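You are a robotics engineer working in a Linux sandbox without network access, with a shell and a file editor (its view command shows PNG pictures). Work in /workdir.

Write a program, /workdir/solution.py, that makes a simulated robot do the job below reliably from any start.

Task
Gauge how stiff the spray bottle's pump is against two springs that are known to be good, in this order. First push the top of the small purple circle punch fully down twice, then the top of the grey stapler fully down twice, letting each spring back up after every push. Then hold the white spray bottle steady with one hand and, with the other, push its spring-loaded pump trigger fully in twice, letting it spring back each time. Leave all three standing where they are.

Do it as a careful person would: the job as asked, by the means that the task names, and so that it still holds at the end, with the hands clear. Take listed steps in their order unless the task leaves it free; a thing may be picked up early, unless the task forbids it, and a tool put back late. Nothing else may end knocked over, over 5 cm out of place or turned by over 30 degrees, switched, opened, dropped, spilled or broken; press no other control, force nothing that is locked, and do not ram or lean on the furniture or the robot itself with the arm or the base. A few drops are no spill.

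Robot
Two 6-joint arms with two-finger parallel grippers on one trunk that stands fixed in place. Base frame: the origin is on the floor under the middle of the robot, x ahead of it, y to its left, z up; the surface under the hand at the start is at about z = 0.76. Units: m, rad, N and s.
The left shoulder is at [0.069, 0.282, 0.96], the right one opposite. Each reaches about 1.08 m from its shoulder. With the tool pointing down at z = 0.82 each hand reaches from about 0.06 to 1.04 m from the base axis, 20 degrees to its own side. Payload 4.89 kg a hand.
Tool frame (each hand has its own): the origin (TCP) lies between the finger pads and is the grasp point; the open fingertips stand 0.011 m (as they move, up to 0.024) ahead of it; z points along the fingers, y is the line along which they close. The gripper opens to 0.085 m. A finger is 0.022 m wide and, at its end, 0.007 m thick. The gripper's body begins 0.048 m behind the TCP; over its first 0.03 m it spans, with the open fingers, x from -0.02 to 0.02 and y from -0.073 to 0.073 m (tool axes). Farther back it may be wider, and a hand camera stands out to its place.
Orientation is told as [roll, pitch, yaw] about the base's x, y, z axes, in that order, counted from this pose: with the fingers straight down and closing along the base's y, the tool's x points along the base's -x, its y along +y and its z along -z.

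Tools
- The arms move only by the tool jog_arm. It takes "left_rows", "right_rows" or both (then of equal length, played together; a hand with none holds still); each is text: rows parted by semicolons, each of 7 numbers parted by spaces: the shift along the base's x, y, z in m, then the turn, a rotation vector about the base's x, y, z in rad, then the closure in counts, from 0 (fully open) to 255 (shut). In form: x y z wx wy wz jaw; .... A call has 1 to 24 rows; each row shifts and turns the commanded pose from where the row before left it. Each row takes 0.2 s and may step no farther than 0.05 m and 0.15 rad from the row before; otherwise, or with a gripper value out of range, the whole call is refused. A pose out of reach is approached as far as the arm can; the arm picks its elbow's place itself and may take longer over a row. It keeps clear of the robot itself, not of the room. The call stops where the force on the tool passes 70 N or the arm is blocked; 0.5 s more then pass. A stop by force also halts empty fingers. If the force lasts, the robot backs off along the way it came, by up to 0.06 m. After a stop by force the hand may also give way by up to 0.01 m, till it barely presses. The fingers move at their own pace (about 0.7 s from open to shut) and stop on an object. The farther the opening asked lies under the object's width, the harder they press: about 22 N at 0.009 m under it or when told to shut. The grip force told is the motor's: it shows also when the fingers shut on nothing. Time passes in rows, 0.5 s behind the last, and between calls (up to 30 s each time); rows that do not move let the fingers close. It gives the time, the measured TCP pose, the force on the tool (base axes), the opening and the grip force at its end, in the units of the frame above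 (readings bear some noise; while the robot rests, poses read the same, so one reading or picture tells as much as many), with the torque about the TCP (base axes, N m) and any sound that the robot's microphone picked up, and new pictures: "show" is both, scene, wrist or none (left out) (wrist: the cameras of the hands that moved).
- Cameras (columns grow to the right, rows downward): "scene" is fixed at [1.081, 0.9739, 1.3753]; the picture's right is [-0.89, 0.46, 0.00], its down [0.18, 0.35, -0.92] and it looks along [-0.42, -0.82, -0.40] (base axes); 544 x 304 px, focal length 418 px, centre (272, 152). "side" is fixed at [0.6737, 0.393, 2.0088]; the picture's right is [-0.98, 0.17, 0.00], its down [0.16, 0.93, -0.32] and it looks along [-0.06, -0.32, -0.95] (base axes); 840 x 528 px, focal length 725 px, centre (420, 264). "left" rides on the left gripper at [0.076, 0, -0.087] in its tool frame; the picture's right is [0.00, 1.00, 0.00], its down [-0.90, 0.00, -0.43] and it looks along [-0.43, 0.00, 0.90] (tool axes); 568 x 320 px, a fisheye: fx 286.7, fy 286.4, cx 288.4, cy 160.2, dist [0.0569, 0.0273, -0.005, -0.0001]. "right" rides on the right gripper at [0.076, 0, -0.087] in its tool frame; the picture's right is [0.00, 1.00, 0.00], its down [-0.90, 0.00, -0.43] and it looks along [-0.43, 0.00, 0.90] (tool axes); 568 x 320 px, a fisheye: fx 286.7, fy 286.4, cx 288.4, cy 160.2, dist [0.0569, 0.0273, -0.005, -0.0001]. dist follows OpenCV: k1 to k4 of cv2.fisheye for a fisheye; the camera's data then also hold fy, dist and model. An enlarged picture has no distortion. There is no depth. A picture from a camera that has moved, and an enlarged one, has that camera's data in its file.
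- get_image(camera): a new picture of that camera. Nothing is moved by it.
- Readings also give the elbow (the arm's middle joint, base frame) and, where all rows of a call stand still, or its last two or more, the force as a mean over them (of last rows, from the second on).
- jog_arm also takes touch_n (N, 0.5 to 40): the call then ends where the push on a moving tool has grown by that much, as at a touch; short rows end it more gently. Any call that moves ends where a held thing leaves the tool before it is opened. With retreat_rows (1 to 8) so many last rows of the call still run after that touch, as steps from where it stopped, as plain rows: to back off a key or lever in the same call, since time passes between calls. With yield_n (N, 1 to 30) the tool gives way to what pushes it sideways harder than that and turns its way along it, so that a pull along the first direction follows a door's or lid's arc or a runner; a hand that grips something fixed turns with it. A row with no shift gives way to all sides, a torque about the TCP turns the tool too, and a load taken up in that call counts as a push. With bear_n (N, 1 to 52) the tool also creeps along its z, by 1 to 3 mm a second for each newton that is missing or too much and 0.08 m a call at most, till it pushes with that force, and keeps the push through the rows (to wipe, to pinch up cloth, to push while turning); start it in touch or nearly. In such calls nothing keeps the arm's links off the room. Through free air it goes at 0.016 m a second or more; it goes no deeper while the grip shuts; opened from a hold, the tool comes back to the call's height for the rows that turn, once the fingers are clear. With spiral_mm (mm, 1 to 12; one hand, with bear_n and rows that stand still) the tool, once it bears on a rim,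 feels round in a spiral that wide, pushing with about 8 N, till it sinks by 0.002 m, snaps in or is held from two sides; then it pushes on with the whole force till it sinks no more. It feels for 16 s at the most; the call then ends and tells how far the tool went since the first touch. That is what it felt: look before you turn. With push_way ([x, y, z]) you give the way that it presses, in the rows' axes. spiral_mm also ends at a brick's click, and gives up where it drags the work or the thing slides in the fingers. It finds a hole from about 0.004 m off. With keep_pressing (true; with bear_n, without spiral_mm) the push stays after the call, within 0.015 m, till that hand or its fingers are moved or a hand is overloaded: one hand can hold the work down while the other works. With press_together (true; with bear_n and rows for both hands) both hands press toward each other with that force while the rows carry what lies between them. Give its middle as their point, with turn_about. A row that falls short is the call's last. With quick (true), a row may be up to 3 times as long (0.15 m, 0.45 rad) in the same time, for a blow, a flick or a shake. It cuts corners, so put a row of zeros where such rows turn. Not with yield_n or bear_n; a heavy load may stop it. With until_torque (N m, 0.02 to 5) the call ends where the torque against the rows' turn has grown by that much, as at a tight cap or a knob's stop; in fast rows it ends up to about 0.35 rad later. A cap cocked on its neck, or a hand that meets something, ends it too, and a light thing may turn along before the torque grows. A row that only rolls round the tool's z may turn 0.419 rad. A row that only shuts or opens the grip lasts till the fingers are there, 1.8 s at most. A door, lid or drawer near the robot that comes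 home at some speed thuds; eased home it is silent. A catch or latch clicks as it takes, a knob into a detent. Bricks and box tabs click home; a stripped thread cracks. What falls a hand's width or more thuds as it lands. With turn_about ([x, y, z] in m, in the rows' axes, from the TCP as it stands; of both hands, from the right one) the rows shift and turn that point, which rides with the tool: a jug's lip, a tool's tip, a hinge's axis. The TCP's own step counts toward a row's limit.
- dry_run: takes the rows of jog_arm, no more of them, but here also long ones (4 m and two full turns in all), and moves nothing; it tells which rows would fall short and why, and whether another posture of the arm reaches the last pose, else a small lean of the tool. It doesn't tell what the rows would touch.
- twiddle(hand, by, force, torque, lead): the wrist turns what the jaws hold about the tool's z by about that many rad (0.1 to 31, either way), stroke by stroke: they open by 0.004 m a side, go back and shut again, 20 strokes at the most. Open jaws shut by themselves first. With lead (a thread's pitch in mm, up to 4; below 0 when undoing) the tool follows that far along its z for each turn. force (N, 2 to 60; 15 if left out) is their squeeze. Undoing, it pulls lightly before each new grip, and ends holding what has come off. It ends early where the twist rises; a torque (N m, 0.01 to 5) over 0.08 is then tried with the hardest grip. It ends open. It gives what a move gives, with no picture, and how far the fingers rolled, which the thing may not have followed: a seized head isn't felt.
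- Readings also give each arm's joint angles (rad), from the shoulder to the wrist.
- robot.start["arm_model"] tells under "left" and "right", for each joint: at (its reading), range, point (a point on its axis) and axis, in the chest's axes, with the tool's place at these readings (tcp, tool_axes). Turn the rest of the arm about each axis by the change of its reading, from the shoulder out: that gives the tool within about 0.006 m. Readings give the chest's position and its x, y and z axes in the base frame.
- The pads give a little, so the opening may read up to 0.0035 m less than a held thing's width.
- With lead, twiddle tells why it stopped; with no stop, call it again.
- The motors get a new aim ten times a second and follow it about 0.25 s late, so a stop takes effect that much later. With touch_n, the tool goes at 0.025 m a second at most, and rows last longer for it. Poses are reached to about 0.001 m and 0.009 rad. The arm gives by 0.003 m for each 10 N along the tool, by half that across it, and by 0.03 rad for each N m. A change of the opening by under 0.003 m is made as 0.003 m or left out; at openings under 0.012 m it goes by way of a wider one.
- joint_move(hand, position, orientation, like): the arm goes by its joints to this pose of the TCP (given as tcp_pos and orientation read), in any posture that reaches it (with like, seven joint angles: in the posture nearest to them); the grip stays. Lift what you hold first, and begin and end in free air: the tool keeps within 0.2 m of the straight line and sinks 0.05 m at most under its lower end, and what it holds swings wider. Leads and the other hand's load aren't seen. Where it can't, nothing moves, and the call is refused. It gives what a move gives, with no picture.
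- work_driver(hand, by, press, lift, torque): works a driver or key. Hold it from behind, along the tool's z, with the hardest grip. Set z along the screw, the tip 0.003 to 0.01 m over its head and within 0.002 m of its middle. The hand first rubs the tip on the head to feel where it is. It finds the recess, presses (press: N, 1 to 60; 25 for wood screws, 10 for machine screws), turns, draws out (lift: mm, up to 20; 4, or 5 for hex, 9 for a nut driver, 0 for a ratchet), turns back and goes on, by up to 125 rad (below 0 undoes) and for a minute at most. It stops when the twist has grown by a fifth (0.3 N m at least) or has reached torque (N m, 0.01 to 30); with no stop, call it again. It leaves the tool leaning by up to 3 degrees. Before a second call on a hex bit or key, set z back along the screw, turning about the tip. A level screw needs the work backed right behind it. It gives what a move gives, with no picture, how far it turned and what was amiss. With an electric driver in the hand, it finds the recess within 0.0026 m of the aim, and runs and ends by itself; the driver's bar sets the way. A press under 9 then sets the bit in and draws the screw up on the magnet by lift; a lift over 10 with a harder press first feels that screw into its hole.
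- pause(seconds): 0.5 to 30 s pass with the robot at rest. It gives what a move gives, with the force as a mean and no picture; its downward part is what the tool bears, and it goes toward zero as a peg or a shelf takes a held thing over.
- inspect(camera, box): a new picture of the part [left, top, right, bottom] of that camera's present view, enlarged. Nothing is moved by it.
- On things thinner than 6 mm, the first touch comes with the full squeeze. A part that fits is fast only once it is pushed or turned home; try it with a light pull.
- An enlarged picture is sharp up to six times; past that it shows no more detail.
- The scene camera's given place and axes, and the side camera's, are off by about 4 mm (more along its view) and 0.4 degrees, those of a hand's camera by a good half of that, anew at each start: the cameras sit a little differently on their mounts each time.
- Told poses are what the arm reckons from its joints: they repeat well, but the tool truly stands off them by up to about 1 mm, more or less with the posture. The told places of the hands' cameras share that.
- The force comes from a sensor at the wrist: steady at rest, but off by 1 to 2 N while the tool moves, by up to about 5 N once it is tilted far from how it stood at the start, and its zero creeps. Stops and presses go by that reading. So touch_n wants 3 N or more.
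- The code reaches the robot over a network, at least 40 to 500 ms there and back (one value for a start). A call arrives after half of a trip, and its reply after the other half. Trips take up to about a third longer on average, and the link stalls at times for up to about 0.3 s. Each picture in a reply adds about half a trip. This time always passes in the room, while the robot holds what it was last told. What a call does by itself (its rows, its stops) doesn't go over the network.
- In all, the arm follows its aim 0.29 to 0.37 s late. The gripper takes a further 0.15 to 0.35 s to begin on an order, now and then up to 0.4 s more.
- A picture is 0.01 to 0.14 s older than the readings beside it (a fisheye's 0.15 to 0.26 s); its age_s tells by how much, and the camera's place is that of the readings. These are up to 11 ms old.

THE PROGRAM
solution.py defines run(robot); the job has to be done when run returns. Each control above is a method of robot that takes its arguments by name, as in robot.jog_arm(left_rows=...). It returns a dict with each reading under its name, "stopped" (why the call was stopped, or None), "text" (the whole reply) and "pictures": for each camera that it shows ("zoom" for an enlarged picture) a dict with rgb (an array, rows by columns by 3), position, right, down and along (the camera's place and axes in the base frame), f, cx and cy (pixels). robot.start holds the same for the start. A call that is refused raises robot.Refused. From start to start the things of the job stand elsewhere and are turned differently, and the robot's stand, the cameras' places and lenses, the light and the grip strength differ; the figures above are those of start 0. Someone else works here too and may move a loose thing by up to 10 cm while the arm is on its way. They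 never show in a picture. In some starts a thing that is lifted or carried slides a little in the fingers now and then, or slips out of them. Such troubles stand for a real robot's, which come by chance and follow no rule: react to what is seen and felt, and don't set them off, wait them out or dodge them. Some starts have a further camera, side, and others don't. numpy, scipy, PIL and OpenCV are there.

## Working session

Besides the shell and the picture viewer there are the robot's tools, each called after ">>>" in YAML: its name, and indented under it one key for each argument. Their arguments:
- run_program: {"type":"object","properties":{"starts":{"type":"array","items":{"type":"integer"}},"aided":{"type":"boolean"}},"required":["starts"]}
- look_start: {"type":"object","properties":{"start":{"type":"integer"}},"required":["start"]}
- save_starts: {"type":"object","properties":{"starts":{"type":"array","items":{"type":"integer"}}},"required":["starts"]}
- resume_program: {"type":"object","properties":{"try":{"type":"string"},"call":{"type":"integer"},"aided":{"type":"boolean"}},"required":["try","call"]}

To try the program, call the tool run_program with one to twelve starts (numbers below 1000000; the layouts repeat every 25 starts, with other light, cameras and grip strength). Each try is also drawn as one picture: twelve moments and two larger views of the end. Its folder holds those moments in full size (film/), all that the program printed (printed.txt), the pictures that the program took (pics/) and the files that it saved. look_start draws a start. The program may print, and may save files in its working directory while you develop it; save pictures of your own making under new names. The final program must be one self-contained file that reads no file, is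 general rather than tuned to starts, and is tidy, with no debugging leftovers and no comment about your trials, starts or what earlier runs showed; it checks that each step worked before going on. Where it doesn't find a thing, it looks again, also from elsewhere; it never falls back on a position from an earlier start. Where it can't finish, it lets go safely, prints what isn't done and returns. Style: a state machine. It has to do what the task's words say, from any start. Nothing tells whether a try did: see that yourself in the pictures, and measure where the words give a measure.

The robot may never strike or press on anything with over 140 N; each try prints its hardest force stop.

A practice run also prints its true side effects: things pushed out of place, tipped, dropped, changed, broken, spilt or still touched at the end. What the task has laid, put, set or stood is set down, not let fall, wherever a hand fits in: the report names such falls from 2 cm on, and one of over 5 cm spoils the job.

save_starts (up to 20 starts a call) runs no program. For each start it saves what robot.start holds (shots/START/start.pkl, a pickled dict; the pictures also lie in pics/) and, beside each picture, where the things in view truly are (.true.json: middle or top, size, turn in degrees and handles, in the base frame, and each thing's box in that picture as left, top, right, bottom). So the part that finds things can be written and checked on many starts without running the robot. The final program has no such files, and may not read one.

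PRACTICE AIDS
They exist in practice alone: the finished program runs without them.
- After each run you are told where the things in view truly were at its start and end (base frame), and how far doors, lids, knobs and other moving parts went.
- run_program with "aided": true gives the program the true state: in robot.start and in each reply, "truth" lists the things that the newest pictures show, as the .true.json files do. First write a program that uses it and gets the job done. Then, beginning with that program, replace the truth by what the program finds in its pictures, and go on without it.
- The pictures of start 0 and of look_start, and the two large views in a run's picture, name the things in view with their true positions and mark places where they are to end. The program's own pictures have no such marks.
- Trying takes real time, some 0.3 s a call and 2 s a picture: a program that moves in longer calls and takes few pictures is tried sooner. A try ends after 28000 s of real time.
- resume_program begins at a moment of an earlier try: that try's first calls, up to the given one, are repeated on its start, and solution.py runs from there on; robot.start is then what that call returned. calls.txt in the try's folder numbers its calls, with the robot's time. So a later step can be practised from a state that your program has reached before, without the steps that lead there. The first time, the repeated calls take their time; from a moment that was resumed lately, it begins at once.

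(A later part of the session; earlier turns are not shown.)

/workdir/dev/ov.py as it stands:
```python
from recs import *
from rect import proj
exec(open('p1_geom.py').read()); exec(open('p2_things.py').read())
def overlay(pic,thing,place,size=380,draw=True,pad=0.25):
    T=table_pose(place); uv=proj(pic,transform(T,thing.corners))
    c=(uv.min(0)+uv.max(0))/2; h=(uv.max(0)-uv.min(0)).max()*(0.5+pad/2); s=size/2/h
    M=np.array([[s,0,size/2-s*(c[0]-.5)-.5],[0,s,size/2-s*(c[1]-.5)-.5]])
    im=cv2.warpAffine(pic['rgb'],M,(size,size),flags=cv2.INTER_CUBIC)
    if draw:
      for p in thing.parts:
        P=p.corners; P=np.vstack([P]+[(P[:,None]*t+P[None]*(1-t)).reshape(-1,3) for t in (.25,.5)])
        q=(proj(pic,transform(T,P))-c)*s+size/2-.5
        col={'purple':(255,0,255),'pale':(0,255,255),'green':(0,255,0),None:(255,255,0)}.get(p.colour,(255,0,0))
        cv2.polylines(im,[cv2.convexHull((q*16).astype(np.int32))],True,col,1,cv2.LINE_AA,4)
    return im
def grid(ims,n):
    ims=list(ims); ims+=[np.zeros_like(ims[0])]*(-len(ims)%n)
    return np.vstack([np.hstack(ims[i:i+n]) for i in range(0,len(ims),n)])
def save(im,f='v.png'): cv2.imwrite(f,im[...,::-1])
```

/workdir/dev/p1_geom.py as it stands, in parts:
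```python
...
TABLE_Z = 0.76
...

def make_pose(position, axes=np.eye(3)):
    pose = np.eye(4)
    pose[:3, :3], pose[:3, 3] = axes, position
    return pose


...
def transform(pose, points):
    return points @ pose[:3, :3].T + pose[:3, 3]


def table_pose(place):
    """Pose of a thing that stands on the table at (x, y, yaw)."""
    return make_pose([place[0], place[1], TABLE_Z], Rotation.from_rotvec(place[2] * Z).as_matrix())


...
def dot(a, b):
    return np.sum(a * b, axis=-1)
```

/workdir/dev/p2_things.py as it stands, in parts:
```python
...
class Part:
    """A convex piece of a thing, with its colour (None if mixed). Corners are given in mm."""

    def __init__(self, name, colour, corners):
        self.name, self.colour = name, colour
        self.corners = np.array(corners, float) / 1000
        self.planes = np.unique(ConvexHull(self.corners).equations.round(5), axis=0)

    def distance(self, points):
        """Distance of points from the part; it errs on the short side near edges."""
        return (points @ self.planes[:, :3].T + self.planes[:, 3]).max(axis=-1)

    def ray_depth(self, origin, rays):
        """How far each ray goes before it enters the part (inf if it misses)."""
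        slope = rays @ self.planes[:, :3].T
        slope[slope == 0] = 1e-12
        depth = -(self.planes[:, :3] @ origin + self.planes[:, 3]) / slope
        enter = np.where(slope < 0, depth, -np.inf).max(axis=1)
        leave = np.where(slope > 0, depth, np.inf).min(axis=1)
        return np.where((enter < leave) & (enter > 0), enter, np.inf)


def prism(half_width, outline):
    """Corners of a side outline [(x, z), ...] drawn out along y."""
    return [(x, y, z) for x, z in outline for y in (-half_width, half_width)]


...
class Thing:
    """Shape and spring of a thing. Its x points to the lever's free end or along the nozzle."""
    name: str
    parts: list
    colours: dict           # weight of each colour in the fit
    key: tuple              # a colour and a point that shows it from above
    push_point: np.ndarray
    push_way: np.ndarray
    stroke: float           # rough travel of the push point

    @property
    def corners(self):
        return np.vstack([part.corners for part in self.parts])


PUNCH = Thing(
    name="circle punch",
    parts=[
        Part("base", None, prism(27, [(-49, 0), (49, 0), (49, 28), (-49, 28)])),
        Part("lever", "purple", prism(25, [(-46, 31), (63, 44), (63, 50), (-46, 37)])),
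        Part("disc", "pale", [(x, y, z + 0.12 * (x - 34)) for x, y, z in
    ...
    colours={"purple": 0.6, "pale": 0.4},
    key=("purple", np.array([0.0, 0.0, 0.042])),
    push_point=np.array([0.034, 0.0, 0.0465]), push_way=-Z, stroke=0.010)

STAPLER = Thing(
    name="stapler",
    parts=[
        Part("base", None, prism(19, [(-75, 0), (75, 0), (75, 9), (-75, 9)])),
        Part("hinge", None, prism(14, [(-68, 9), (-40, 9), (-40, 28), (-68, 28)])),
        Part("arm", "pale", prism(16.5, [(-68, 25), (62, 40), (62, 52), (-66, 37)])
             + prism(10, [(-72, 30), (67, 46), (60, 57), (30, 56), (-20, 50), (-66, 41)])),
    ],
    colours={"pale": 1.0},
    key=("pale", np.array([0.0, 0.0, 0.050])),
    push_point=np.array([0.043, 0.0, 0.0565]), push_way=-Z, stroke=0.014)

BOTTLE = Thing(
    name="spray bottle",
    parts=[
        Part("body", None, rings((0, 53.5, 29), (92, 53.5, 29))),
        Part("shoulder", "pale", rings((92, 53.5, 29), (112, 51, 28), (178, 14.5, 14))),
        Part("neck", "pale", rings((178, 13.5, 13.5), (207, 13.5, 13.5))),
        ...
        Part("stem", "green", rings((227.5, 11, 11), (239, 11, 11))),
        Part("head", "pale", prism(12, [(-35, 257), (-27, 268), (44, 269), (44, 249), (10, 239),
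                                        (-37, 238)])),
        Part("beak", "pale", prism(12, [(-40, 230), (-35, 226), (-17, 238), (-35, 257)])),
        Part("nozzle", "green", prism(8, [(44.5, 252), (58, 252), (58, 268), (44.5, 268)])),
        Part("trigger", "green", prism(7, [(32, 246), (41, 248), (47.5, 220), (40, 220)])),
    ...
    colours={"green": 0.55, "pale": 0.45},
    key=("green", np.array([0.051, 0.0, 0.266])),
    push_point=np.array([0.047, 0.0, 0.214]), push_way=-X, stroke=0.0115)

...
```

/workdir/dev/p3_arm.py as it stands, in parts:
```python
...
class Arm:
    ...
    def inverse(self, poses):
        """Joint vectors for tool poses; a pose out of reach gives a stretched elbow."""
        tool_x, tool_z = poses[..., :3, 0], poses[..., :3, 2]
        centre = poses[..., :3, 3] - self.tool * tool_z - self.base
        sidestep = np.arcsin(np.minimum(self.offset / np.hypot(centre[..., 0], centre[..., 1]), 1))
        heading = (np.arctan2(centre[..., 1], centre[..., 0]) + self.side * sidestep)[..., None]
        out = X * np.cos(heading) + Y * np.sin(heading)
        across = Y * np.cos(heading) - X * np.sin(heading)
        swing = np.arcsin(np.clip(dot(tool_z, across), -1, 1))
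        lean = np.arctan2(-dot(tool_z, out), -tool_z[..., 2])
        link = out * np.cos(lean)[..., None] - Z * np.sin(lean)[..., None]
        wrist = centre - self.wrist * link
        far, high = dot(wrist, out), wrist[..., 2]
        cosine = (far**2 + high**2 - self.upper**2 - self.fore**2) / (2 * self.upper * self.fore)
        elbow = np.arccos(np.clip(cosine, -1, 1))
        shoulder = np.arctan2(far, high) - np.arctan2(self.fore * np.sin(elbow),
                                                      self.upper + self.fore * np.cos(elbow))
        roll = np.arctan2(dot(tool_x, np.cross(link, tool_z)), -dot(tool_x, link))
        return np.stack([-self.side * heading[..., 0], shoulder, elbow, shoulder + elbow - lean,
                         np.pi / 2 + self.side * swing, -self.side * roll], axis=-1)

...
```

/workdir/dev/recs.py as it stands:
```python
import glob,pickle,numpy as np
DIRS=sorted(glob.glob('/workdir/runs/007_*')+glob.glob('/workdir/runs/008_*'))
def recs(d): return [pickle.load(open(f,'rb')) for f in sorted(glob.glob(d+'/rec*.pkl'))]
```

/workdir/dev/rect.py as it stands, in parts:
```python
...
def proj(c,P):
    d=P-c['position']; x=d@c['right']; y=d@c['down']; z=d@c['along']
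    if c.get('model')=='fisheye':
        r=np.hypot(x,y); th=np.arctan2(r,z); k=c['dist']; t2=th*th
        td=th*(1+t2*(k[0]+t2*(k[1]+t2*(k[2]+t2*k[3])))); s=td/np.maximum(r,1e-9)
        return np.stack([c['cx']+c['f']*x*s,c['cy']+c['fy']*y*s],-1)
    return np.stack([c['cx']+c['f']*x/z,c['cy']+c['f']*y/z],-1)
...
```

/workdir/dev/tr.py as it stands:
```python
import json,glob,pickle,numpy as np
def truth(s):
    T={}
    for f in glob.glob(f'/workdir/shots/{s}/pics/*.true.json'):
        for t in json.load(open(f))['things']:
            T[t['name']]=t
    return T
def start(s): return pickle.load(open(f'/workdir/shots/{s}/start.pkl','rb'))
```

View /workdir/dev/v.png

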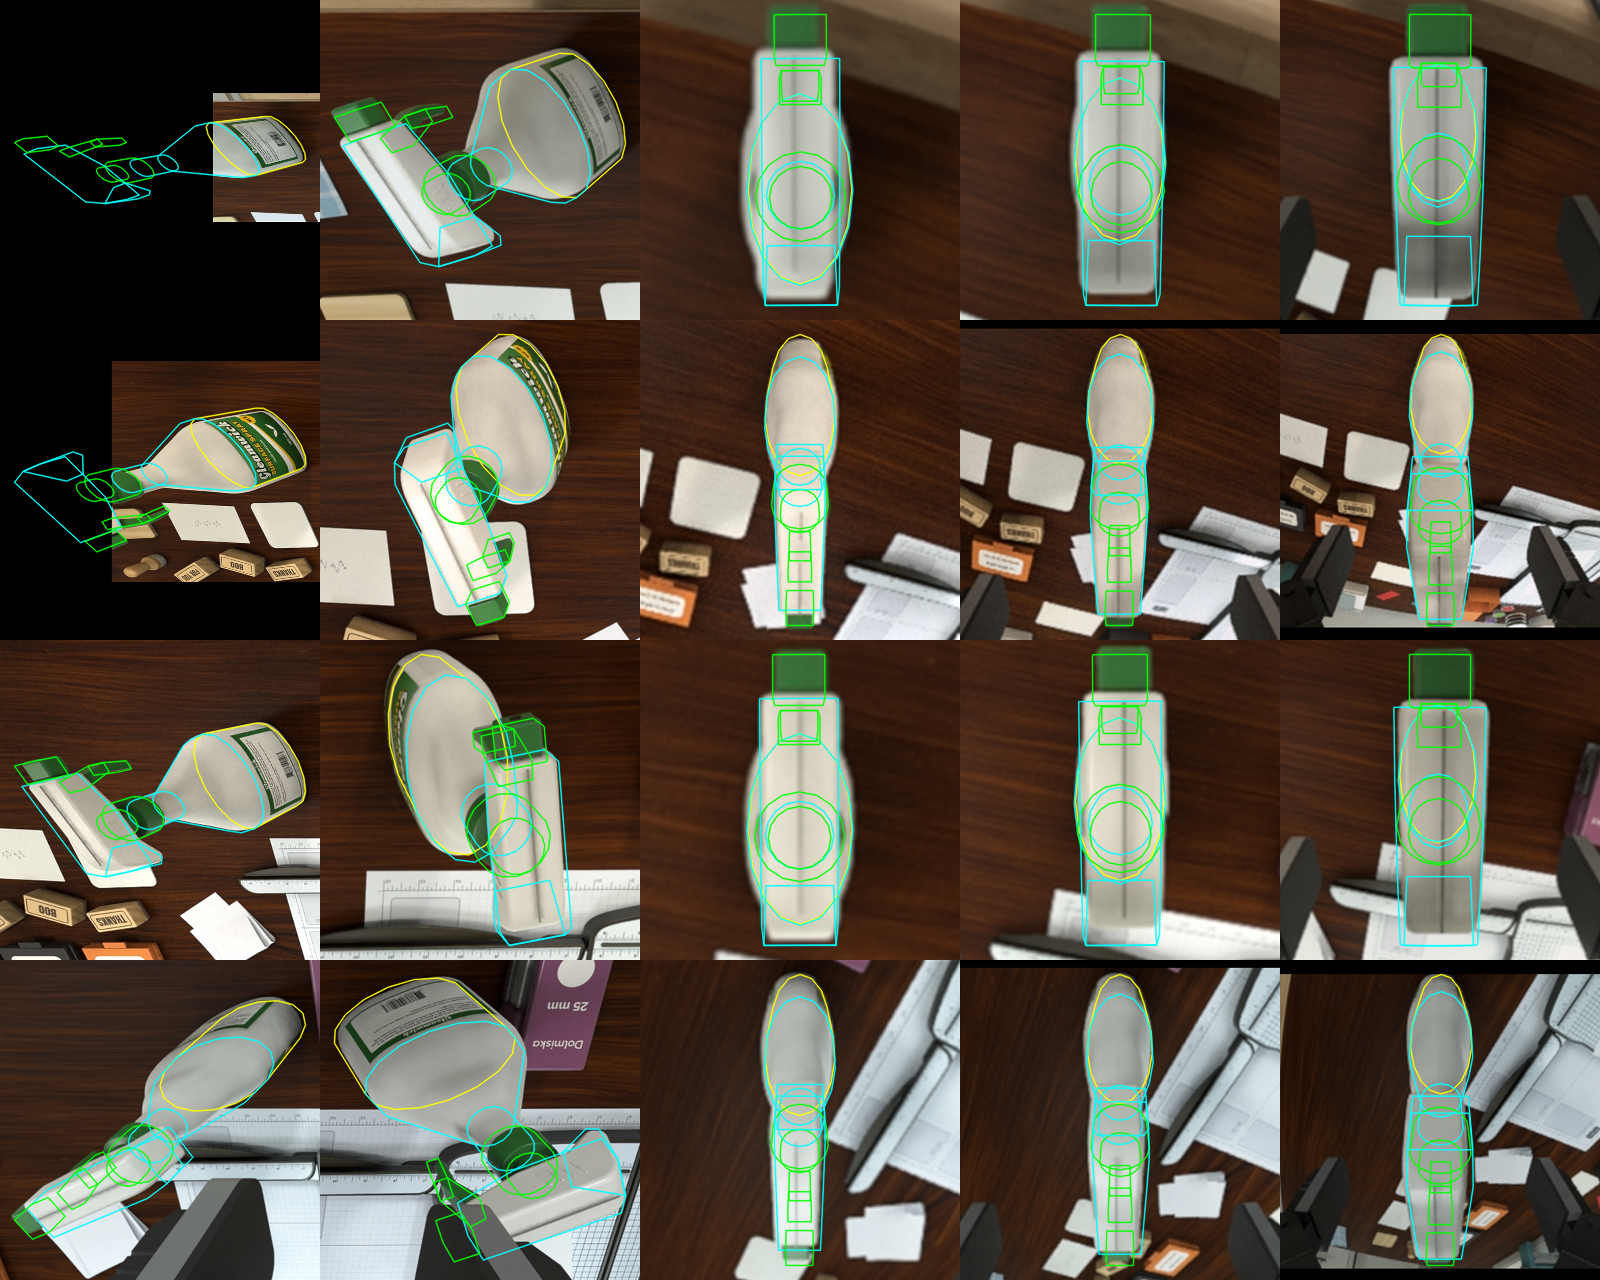

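View /workdir/dev/v2.png

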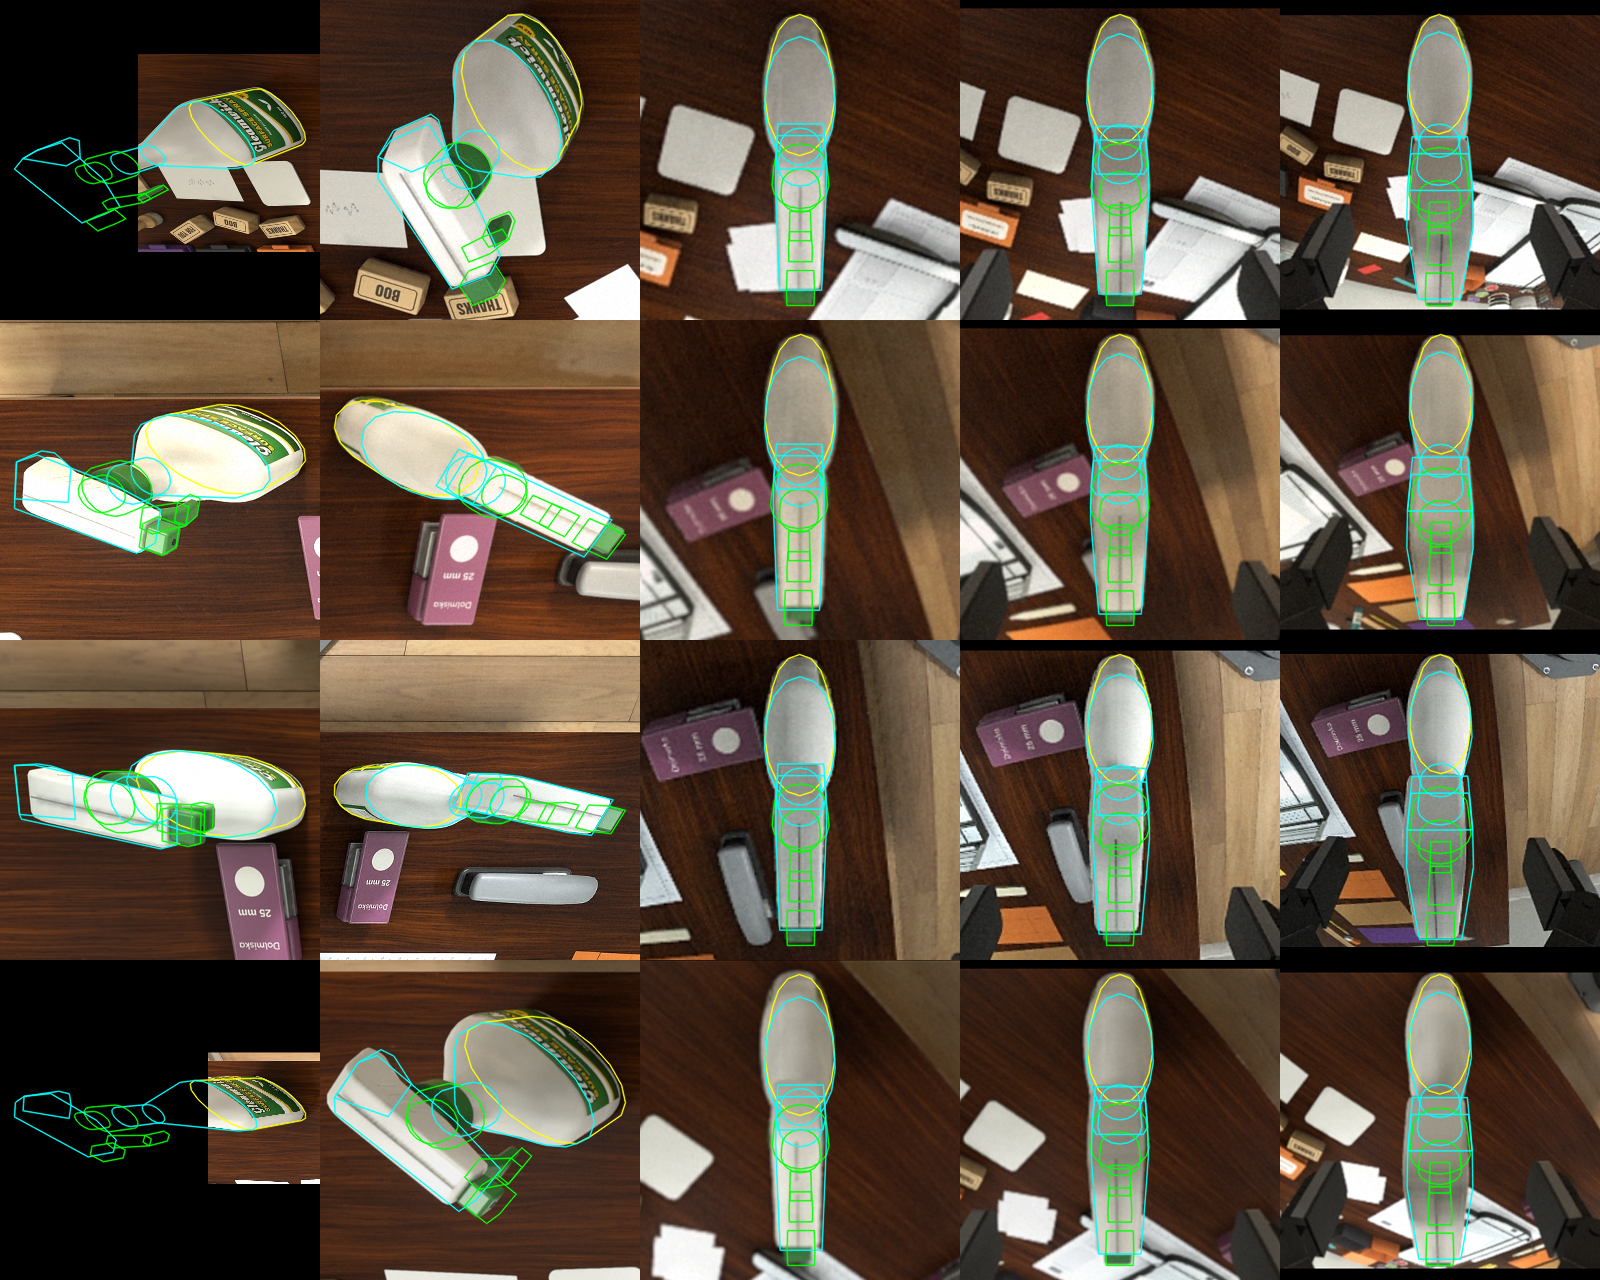

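```bash
cd /workdir/dev; python3 - <<'E'
exec(open('ov.py').read())
from tr import truth,start
# colour statistics per class, from eroded model masks
def cast(pic,thing,place):
    T=table_pose(place); P=transform(T,thing.corners); o=np.array(pic['position'])
    c=P.mean(0); a=(c-o)/np.linalg.norm(c-o); r=np.cross(a,[.3,.9,.1]); r/=np.linalg.norm(r); d=np.cross(a,r)
    q=(P-o)@np.array([r,d]).T/((P-o)@a)[:,None]
    U,V=np.meshgrid(np.linspace(q[:,0].min(),q[:,0].max(),120),np.linspace(q[:,1].min(),q[:,1].max(),120))
    rays=a+U[...,None]*r+V[...,None]*d; Ti=np.linalg.inv(T)
    D=np.array([p.ray_depth(transform(Ti,o),rays.reshape(-1,3)@T[:3,:3]) for p in thing.parts])
    lab=np.where(np.isfinite(D.min(0)),D.argmin(0),-1).reshape(120,120)
    return lab,proj(pic,o+rays)
for d in DIRS:
    R=recs(d)
    for r in R:
        if r['tag'].startswith(('zoom','idle')): continue
        pic=r['picture']; out=[]
        for th,names in((PUNCH,['lever','disc']),(STAPLER,['arm']),(BOTTLE,['head','shoulder','nozzle'])):
            if r['tag'].startswith('near') and r['tag'][5:]!=th.name: continue
            lab,uv=cast(pic,th,r['places'][th.name])
            for n in names:
                i=[p.name for p in th.parts].index(n)
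                m=ndimage.binary_erosion(lab==i,iterations=3)&(uv[...,0]>0)&(uv[...,0]<567)&(uv[...,1]>0)&(uv[...,1]<319)
                if m.sum()>3: px=pic['rgb'][uv[m][:,1].astype(int),uv[m][:,0].astype(int)]; out.append('%s %s'%(n,np.median(px,0).astype(int)))
        if r['tag']=='wide' or r is R[8] or r is R[14] or r is R[18]: print(d[-3:],r['tag'][:7],r['hand'][0],' '.join(out))
E
```

```text
rt4 wide l lever [124  91 109] disc [220 227 220] arm [146 156 156] shoulder [136 142 136]
rt4 wide r lever [123  79  99] disc [225 224 212] arm [154 157 157] head [207 209 199] shoulder [146 146 135] nozzle [ 90 129  93]
rt4 near ci l lever [113  73  95] disc [208 215 206]
rt4 near st l arm [136 145 146]
rt4 near sp r head [179 180 171] nozzle [ 51 103  54]
102 wide l lever [148  92 106] disc [255 249 225] arm [137 133 122] shoulder [201 191 169]
102 wide r lever [143  86 106] disc [255 254 238] arm [151 147 140] head [238 227 211] shoulder [205 194 178] nozzle [ 73 126  69]
102 near ci l lever [142  83  99] disc [255 247 221]
102 near st l arm [133 129 118]
102 near sp r head [205 196 179] shoulder [202 191 175] nozzle [53 83 47]
112 wide l lever [152  98 118] disc [249 242 230] arm [156 155 148] head [191 185 171] shoulder [178 173 159] nozzle [ 81 110  72]
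112 wide r lever [141  87 106] disc [236 228 216] arm [151 150 143] head [200 195 178] shoulder [186 181 165] nozzle [54 98 51]
112 near ci l lever [140  84 105] disc [240 234 220]
112 near st l arm [162 161 154]
112 near sp r head [207 202 186] nozzle [ 56 107  53]
114 wide l lever [114  75  96] disc [209 212 204] arm [107 113 113] head [203 209 203] shoulder [164 169 162]
114 wide r lever [123  78 102] disc [229 226 218] arm [121 125 125] head [189 189 181] shoulder [173 174 168] nozzle [43 43 41]
114 near ci l lever [114  72  94] disc [207 211 201]
114 near st l arm [111 117 117]
114 near sp l head [196 203 197] shoulder [165 170 163] nozzle [ 88 127  87]
119 wide l lever [132  88 101] disc [236 225 208] arm [156 153 148] shoulder [175 169 155]
119 wide r lever [118  74  92] disc [225 217 204] arm [151 150 149] head [222 218 209] shoulder [159 155 146] nozzle [ 68 119  67]
119 near ci l lever [114  68  84] disc [219 209 190]
119 near st l arm [153 151 145]
119 near sp r head [177 174 165] shoulder [154 149 139] nozzle [ 57 101  58]
121 wide l lever [132  84  99] disc [244 237 213] arm [154 153 143] head [217 211 192] shoulder [188 182 163] nozzle [ 83 132  79]
121 wide r lever [115  70  82] disc [211 199 177] arm [137 133 124] head [193 184 164] shoulder [158 149 131] nozzle [ 71 113  65]
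121 near ci l lever [135  83 100] disc [248 241 216]
121 near st l arm [143 143 134]
121 near sp r head [177 169 150] shoulder [163 154 137]
122 wide l lever [98 68 82] disc [175 174 162] arm [134 140 138] head [180 183 174] shoulder [218 220 212] nozzle [ 55 106  58]
122 wide r lever [93 63 78] disc [171 173 162] arm [138 145 146] head [171 175 170] shoulder [162 166 160]
122 near ci r lever [81 52 67] disc [152 154 145]
122 near st l arm [147 152 151]
122 near sp r head [173 177 172] shoulder [197 200 195]
t15 wide l lever [150 102 120] disc [253 245 233] arm [163 162 158] shoulder [162 158 145]
t15 wide r lever [127  79  98] disc [232 226 213] arm [155 155 153] head [165 163 152] shoulder [132 126 113] nozzle [62 85 51]
t15 near ci l lever [132  79 100] disc [241 233 218]
t15 near st l arm [166 165 161]
t15 near sp r head [166 164 153] shoulder [158 154 142] nozzle [ 61 111  62]
t16 wide l lever [158 101 125] disc [250 246 240] arm [160 159 156] head [229 223 213] shoulder [212 204 189] nozzle [108 138 102]
t16 wide r lever [138  87 111] disc [218 214 216] arm [149 148 148] head [198 192 185] shoulder [181 173 163] nozzle [ 59 108  57]
t16 near ci l lever [138  81 104] disc [247 240 226]
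t16 near st l arm [157 155 151]
t16 near sp l head [197 192 180] shoulder [190 184 170] nozzle [ 77 111  73]
```

```bash
cd /workdir/dev; python3 - <<'E'
s=open('p2_things.py').read()
s=s.replace('''    key: tuple              # a colour and a point that shows it from above
''','''    top: float              # height of what shows from above
''')
s=s.replace('''    key=("purple", np.array([0.0, 0.0, 0.042])),
    push_point''','''    top=0.044, push_point''').replace('''    key=("pale", np.array([0.0, 0.0, 0.050])),
    push_point=np.array([0.043, 0.0, 0.0565]), push_way=-Z, stroke=0.014)''','''    top=0.048, push_point=np.array([0.043, 0.0, 0.059]), push_way=-Z, stroke=0.015)''').replace('''    key=("green", np.array([0.051, 0.0, 0.266])),
    push_point''','''    top=0.264, push_point''')
s=s.replace("prism(25, [(-46, 31), (63, 44), (63, 50), (-46, 37)])","prism(24.5, [(-49, 30), (67, 44), (67, 50), (-49, 36)])")
s=s.replace('''prism(16.5, [(-68, 25), (62, 40), (62, 52), (-66, 37)])
             + prism(10, [(-72, 30), (67, 46), (60, 57), (30, 56), (-20, 50), (-66, 41)])''','''prism(17.5, [(-68, 25), (60, 42), (60, 53), (0, 48), (-66, 37)])
             + prism(10, [(-73, 30), (69, 47), (60, 59), (30, 58), (-20, 52), (-68, 42)])''')
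s=s.replace('''prism(12, [(-40, 230), (-35, 226), (-17, 238), (-35, 257)])''','''prism(11, [(-38, 230), (-35, 226), (-17, 238), (-33, 257)])''')
s=s.replace('''prism(12, [(-35, 257), (-27, 268), (44, 269), (44, 249), (10, 239),
                                        (-37, 238)])''','''prism(12, [(-33, 257), (-26, 267), (45, 268), (45, 249), (10, 239),
                                        (-36, 238)])''').replace("[(44.5, 252), (58, 252), (58, 268), (44.5, 268)]","[(45, 252), (59, 252), (59, 267), (45, 267)]")
open('p2_things.py','w').write(s)
E
cat > p5_see.py <<'E'
# ---------------------------------------------------------------------------- seeing

SEARCH_CELL = 0.003
SEARCH_AREA = np.stack(np.meshgrid(np.arange(0.28, 1.0, SEARCH_CELL),
                                   np.arange(-0.80, 0.65, SEARCH_CELL), indexing="ij"), axis=-1)
GOOD_MATCH, ENOUGH_SEEN = 0.5, 0.55


def ramp(values, low, high):
    return np.clip((values - low) / (high - low), 0, 1)


def colour_maps(rgb):
    """How green, how purple and how pale (white or light grey) each pixel is, from 0 to 1."""
    rgb = cv2.GaussianBlur(rgb.astype(np.float32), (0, 0), 0.6)
    least, most = rgb.min(axis=2), rgb.max(axis=2)
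    whites = rgb[(least > 90) & (least > 0.75 * most) & (most < 250)]
    if len(whites) > 200:
        white = np.median(whites / whites.mean(axis=1, keepdims=True), axis=0)
        rgb = rgb / white
    red, green, blue = rgb.transpose(2, 0, 1)
    least, most = rgb.min(axis=2), rgb.max(axis=2) + 12
    return {"green": ramp((green - np.maximum(red, blue)) / most, 0.04, 0.20),
            "purple": ramp((np.minimum(red, blue) - green) / most, 0.03, 0.12)
            * ramp((red - blue) / most, -0.2, -0.05),
            "pale": ramp(least, 45, 90) * ramp(least / most, 0.60, 0.76)}


class View:
    """A hand camera's picture as colour maps, and the balls of the arms that may hide things."""

    def __init__(self, picture, centres, radii):
        self.picture = picture
        self.maps = colour_maps(picture["rgb"])
        self.eye = np.array(picture["position"])
        self.axes = np.array([picture["right"], picture["down"], picture["along"]])
        outside = np.linalg.norm(centres - self.eye, axis=1) > radii + 0.005
        self.centres, self.radii = centres[outside] - self.eye, radii[outside]

    def pixels(self, points):
        """Rows and columns at which points show in the fisheye picture."""
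        x, y, z = np.moveaxis((points - self.eye) @ self.axes.T, -1, 0)
        off_axis = np.hypot(x, y) + 1e-9
        angle = np.arctan2(off_axis, z)
        bent = angle * np.polyval([*self.picture["dist"][::-1], 1], angle**2) / off_axis
        return np.array([self.picture["cy"] + self.picture["fy"] * y * bent - 0.5,
                         self.picture["cx"] + self.picture["f"] * x * bent - 0.5])

    def sample(self, colour, points):
        return ndimage.map_coordinates(self.maps[colour], self.pixels(points), order=1)

    def shows(self, points):
        """Which points lie within the picture and not behind the robot."""
        pixels = self.pixels(points).T
        within = np.all((pixels > 3) & (pixels < np.array(self.picture["rgb"].shape[:2]) - 4), axis=1)
        rays = points - self.eye
        square = dot(rays, rays)[:, None]
        ahead = rays @ self.centres.T
        share = np.clip(ahead / square, 0, 1)
        miss = share**2 * square - 2 * share * ahead + dot(self.centres, self.centres)
        return within & np.all(miss > self.radii**2, axis=1)


def cast_rays(parts, eye, rays):
    """The colour that each ray meets ('mixed' or 'nothing' too), and how far it goes."""
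    depths = np.array([part.ray_depth(eye, rays.reshape(-1, 3)) for part in parts])
    depth = depths.min(axis=0)
    colours = np.array([part.colour for part in parts])[depths.argmin(axis=0)]
    colours = np.where(np.isfinite(depth), colours, "nothing")
    return colours.reshape(rays.shape[:-1]), depth.reshape(rays.shape[:-1])


def edge_weights(colours, colour, width):
    """Weights that are positive just inside a colour's outline and negative just outside."""
    inside = (colours == colour).astype(float)
    outside = ((colours != colour) & (colours != "mixed")).astype(float)
    return (inside * ndimage.gaussian_filter(outside, width)
            - outside * ndimage.gaussian_filter(inside, width))


def balanced(weights):
    """Weights scaled so that the positive ones add up to 1 and the negative ones to -1."""
    inner, outer = np.maximum(weights, 0), np.maximum(-weights, 0)
    return inner / max(inner.sum(), 1e-9) - outer / max(outer.sum(), 1e-9)


class Template:
    """Points on both sides of a thing's colour edges, as one view would show it at a place."""

    def __init__(self, view, thing, place, blur, bottle):
        to_thing = np.linalg.inv(table_pose(place))
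        eye = transform(to_thing, view.eye)
        aim = thing.top * Z - eye
        distance = np.linalg.norm(aim)
        frame = Rotation.align_vectors([aim], [Z])[0].as_matrix()
        corners = (thing.corners - eye) @ frame
        corners = corners[:, :2] / np.maximum(corners[:, 2:], 0.03)
        cell = blur / 2 / distance
        low, high = corners.min(axis=0) - 5 * cell, corners.max(axis=0) + 5 * cell
        columns, rows = np.meshgrid(*(np.arange(a, b, cell) for a, b in zip(low, high)))
        rays = np.stack([columns, rows, np.ones_like(rows)], axis=-1) @ frame.T
        colours, depth = cast_rays(thing.parts, eye, rays)
        self.view, self.edges, wanted, shown = view, [], 0.0, 0.0
        for colour, share in thing.colours.items():
            weights = edge_weights(colours, colour, 2)
            edge = np.abs(weights) > 0.04
            nearest = ndimage.distance_transform_edt(colours != colour, return_distances=False,
                                                     return_indices=True)
            points = eye + rays[edge] * depth[tuple(nearest[:, edge])][:, None]
            seen = self.unhidden(transform(table_pose(place), points), bottle)
            weights = weights[edge]
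            if seen.any():
                part = np.abs(weights[seen]).sum() / np.abs(weights).sum()
                self.edges.append((colour, points[seen], share * part * balanced(weights[seen])))
                shown += share * part
        self.seen = shown

    def unhidden(self, points, bottle):
        seen = self.view.shows(points)
        if bottle is not None and seen.any():
            to_bottle = np.linalg.inv(table_pose(bottle))
            eye = transform(to_bottle, self.view.eye)
            seen &= cast_rays(BOTTLE.parts, eye, transform(to_bottle, points) - eye)[1] > 1
        return seen

    def match(self, places):
        """How well the picture agrees with the thing standing at each of these places, up to 1."""
        x, y, yaw = places.T[:, :, None]
        total = np.zeros(len(places))
        for colour, (along, across, up), weights in ((c, p.T, w) for c, p, w in self.edges):
            points = np.stack([x + along * np.cos(yaw) - across * np.sin(yaw),
                               y + along * np.sin(yaw) + across * np.cos(yaw),
                               TABLE_Z + up + 0 * x], axis=-1)
            total += self.view.sample(colour, points) @ weights
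        return total / max(self.seen, 1e-9)


@dataclass
class Sighting:
    """Where a view shows a thing, how well it matches there, and what share of it is in view."""
    place: np.ndarray
    match: float
    seen: float
    distance: float

    @property
    def convincing(self):
        return self.match > GOOD_MATCH and self.seen > ENOUGH_SEEN


def fit(view, thing, place, bottle=None):
    """The best match for a thing within about 15 mm and 15 degrees of a place."""
    distance = np.linalg.norm(view.eye - [*place[:2], TABLE_Z + thing.top])
    for blur, span, steps in ((0.007, 2, (0.005, 0.002)), (0.003, 1, (0.002, 0.001, 0.001, 0.0004))):
        template = Template(view, thing, place, max(blur, blur * distance / 0.45), bottle)
        if template.seen < 0.2:
            return Sighting(place, 0.0, template.seen, distance)
        offsets = np.array(sorted(product(range(-span, span + 1), repeat=3), key=np.linalg.norm))
        for step in steps:
            places = place + offsets * step * [1, 1, 18]
            matches = template.match(places)
            place = places[matches.argmax()]
    return Sighting(place, matches.max(), template.seen, distance)


def likely_places(view, thing, count):
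    """Places where the picture, laid flat at the thing's height, looks most like its top."""
    level = np.concatenate([SEARCH_AREA, 0 * SEARCH_AREA[..., :1] + TABLE_Z + thing.top], axis=-1)
    flat = {colour: view.sample(colour, level) for colour in thing.colours}
    ticks = np.arange(-30, 31) * SEARCH_CELL
    rays = np.stack([*np.meshgrid(ticks, ticks, indexing="ij"), -np.ones((61, 61))], axis=-1)
    upper = [part for part in thing.parts if part.corners[:, 2].max() > thing.top - 0.01]
    colours, _ = cast_rays(upper, (thing.top + 1) * Z, rays)
    kernels = {colour: share * balanced(edge_weights(colours, colour, 2.5))
               for colour, share in thing.colours.items()}
    yaws = np.arange(0, 360, 10)
    scores = np.array([
        sum(cv2.filter2D(flat[colour], -1, ndimage.rotate(kernel, yaw, reshape=False, order=1))
            for colour, kernel in kernels.items()) for yaw in yaws])
    peaks = np.argwhere((scores == ndimage.maximum_filter(scores, (7, 11, 11), mode="wrap"))
                        & (scores > 0.25))
    peaks = peaks[np.argsort(-scores[tuple(peaks.T)])[:count]]
    return [np.r_[SEARCH_AREA[i, j], np.radians(yaws[k])] for k, i, j in peaks]


def search(views, thing, bottle):
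    """The place where several views together show a thing best, or None."""
    best_rating, best = GOOD_MATCH, None
    for view in views:
        for seed in likely_places(view, thing, 8):
            first = fit(view, thing, seed, bottle)
            if not first.convincing:
                continue
            sightings = [first] + [fit(other, thing, first.place, bottle)
                                   for other in views if other is not view]
            weights = [ramp(sighting.seen, 0.3, 1.0) for sighting in sightings]
            rating = np.average([sighting.match for sighting in sightings], weights=weights)
            LOG.append((rating,sightings))
            if rating > best_rating:
                best_rating = rating
                best = min((s for s in sightings if s.convincing), key=lambda s: s.distance).place
    return best
LOG=[]

E
sed -i 's/Part("base", None,/Part("base", "mixed",/; s/Part("hinge", None,/Part("hinge", "dark",/; s/Part("body", None,/Part("body", "mixed",/; s/with its colour (None if mixed)/with its colour/' p2_things.py
python3 - <<'E'
s=open('p2_things.py').read()
s=s.replace('Part("base", "mixed", prism(19','Part("base", "dark", prism(19')
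open('p2_things.py','w').write(s)
E
cat > t_see.py <<'E'
exec(open('ov.py').read()); exec(open('p5_see.py').read())
import time,sys
def mkview(r): return View(r['picture'],np.vstack([b[0] for b in r['balls']]),np.concatenate([b[1] for b in r['balls']]))
def err(p,t):
    d=(p-t); c,s=np.cos(t[2]),np.sin(t[2])
    return np.array([1000*(d[0]*c+d[1]*s),1000*(-d[0]*s+d[1]*c),np.degrees((d[2]+np.pi)%(2*np.pi)-np.pi)])
def fmt(e): return '(%5.1f %5.1f %6.1f)'%tuple(e)
E
cat > t_wide.py <<'E'
exec(open('t_see.py').read())
for d in DIRS:
    R=recs(d); V=[mkview(r) for r in R[:2]]; b=None
    for th in (BOTTLE,PUNCH,STAPLER):
        LOG.clear(); t0=time.time(); p=search(V,th,b); t=R[0]['places'][th.name]
        if th is BOTTLE: b=p
        good=[l for l in LOG if np.abs(err(l[1][0].place,t)).max()<15]; bad=[l for l in LOG if np.abs(err(l[1][0].place,t)).max()>=15]
        g=max(good,key=lambda l:l[0]) if good else None; w=max(bad,key=lambda l:l[0]) if bad else None
        print(d[-3:],th.name[:7],fmt(err(p,t)) if p is not None else None,'%.1fs'%(time.time()-t0),'good',g and '%.2f '%g[0]+' '.join('%.2f/%.2f'%(s.match,s.seen) for s in g[1]),'| bad',w and '%.2f '%w[0]+' '.join('%.2f/%.2f'%(s.match,s.seen) for s in w[1])+fmt(err(w[1][0].place,t)))
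E
python3 t_wide.py
```

```text
rt4 spray b (  3.0   1.2    4.3) 1.4s good 0.54 0.54/1.00 0.00/0.02 | bad None
rt4 circle  None 1.0s good None | bad None
rt4 stapler ( -0.6  -0.4    0.0) 0.8s good 0.65 0.69/1.00 0.61/1.00 | bad 0.62 0.70/1.00 0.54/1.00( -3.0  -0.4  174.2)
102 spray b (  0.7  -0.6   -0.7) 1.5s good 0.56 0.55/1.00 0.74/0.33 | bad None
102 circle  ( -7.0   1.6   -3.1) 1.2s good 0.53 0.53/1.00 0.54/1.00 | bad None
102 stapler ( -0.4  -8.6   -0.6) 0.8s good 0.69 0.72/1.00 0.66/1.00 | bad 0.64 0.69/1.00 0.58/1.00( -2.0  -8.6  174.8)
112 spray b (  1.6  -2.0   -0.0) 1.5s good 0.53 0.57/1.00 0.48/1.00 | bad None
112 circle  (  4.4   2.0   -3.1) 1.1s good 0.54 0.54/1.00 0.55/1.00 | bad None
112 stapler ( -1.0   1.6   -0.4) 0.7s good 0.67 0.67/1.00 0.66/1.00 | bad 0.63 0.68/1.00 0.58/1.00( -3.4   1.4  175.9)
114 spray b None 1.4s good None | bad None
114 circle  (  0.6  -6.0    4.5) 1.1s good 0.51 0.53/1.00 0.49/1.00 | bad None
114 stapler ( -3.2   0.6    0.0) 0.7s good 0.63 0.67/1.00 0.60/1.00 | bad 0.58 0.56/1.00 0.59/1.00( -6.4   1.0  173.8)
119 spray b ( -1.4  -0.3   -0.3) 1.5s good 0.55 0.55/1.00 0.00/0.15 | bad None
119 circle  ( -1.0  -4.6    2.7) 1.1s good 0.50 0.56/1.00 0.44/1.00 | bad None
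119 stapler (  0.6   1.4    0.0) 0.9s good 0.69 0.66/1.00 0.71/1.00 | bad 0.64 0.56/1.00 0.71/1.00( 15.4  -3.4  175.9)
121 spray b None 1.5s good 0.50 0.60/1.00 0.39/1.00 | bad None
121 circle  ( -1.0   4.6   -2.7) 1.1s good 0.54 0.57/1.00 0.52/1.00 | bad None
121 stapler ( -4.0  -1.4    0.4) 0.7s good 0.70 0.73/1.00 0.66/1.00 | bad 0.64 0.70/1.00 0.58/1.00( -6.0  -1.0  174.2)
122 spray b (  0.2   0.6   -0.3) 1.5s good 0.60 0.60/1.00 0.59/1.00 | bad None
122 circle  ( -0.4   2.6   -3.1) 1.2s good 0.56 0.58/1.00 0.54/0.99 | bad 0.50 0.54/0.83 0.45/0.83( 68.4  -1.6  176.3)
122 stapler ( -2.6  -0.6    0.0) 0.8s good 0.69 0.71/1.00 0.68/1.00 | bad 0.65 0.61/1.00 0.68/1.00(-10.0  -1.0  176.5)
t15 spray b ( -5.8  -2.1   -0.2) 1.4s good 0.57 0.57/1.00 0.00/0.02 | bad None
t15 circle  None 1.2s good 0.49 0.50/1.00 0.47/1.00 | bad None
t15 stapler ( -2.0  -0.0   -0.4) 0.8s good 0.67 0.71/1.00 0.64/1.00 | bad 0.62 0.68/1.00 0.55/1.00( -4.4   0.4  174.8)
t16 spray b None 1.5s good 0.48 0.61/1.00 0.35/1.00 | bad None
t16 circle  (  2.0   2.6    3.5) 1.1s good 0.52 0.58/1.00 0.47/1.00 | bad None
t16 stapler ( -2.0  -3.0   -0.2) 0.8s good 0.64 0.68/1.00 0.61/1.00 | bad 0.60 0.60/1.00 0.60/1.00(-19.6   0.6  174.8)
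```

```bash
cd /workdir/dev; python3 - <<'E'
exec(open('t_see.py').read())
rows=[]
for d,i in ((DIRS[0],0),(DIRS[3],1),(DIRS[5],1),(DIRS[8],1)):
    r=recs(d)[i]; v=mkview(r); m=v.maps
    im=np.clip(m['pale'][...,None]*[200,200,200]+m['green'][...,None]*[0,255,0]+m['purple'][...,None]*[255,0,255],0,255).astype(np.uint8)
    rows.append(np.hstack([r['picture']['rgb'],im])[20:280])
save(cv2.resize(np.vstack(rows),None,fx=1.4,fy=1.4,interpolation=cv2.INTER_CUBIC))
E
```

```text
(no output)
```

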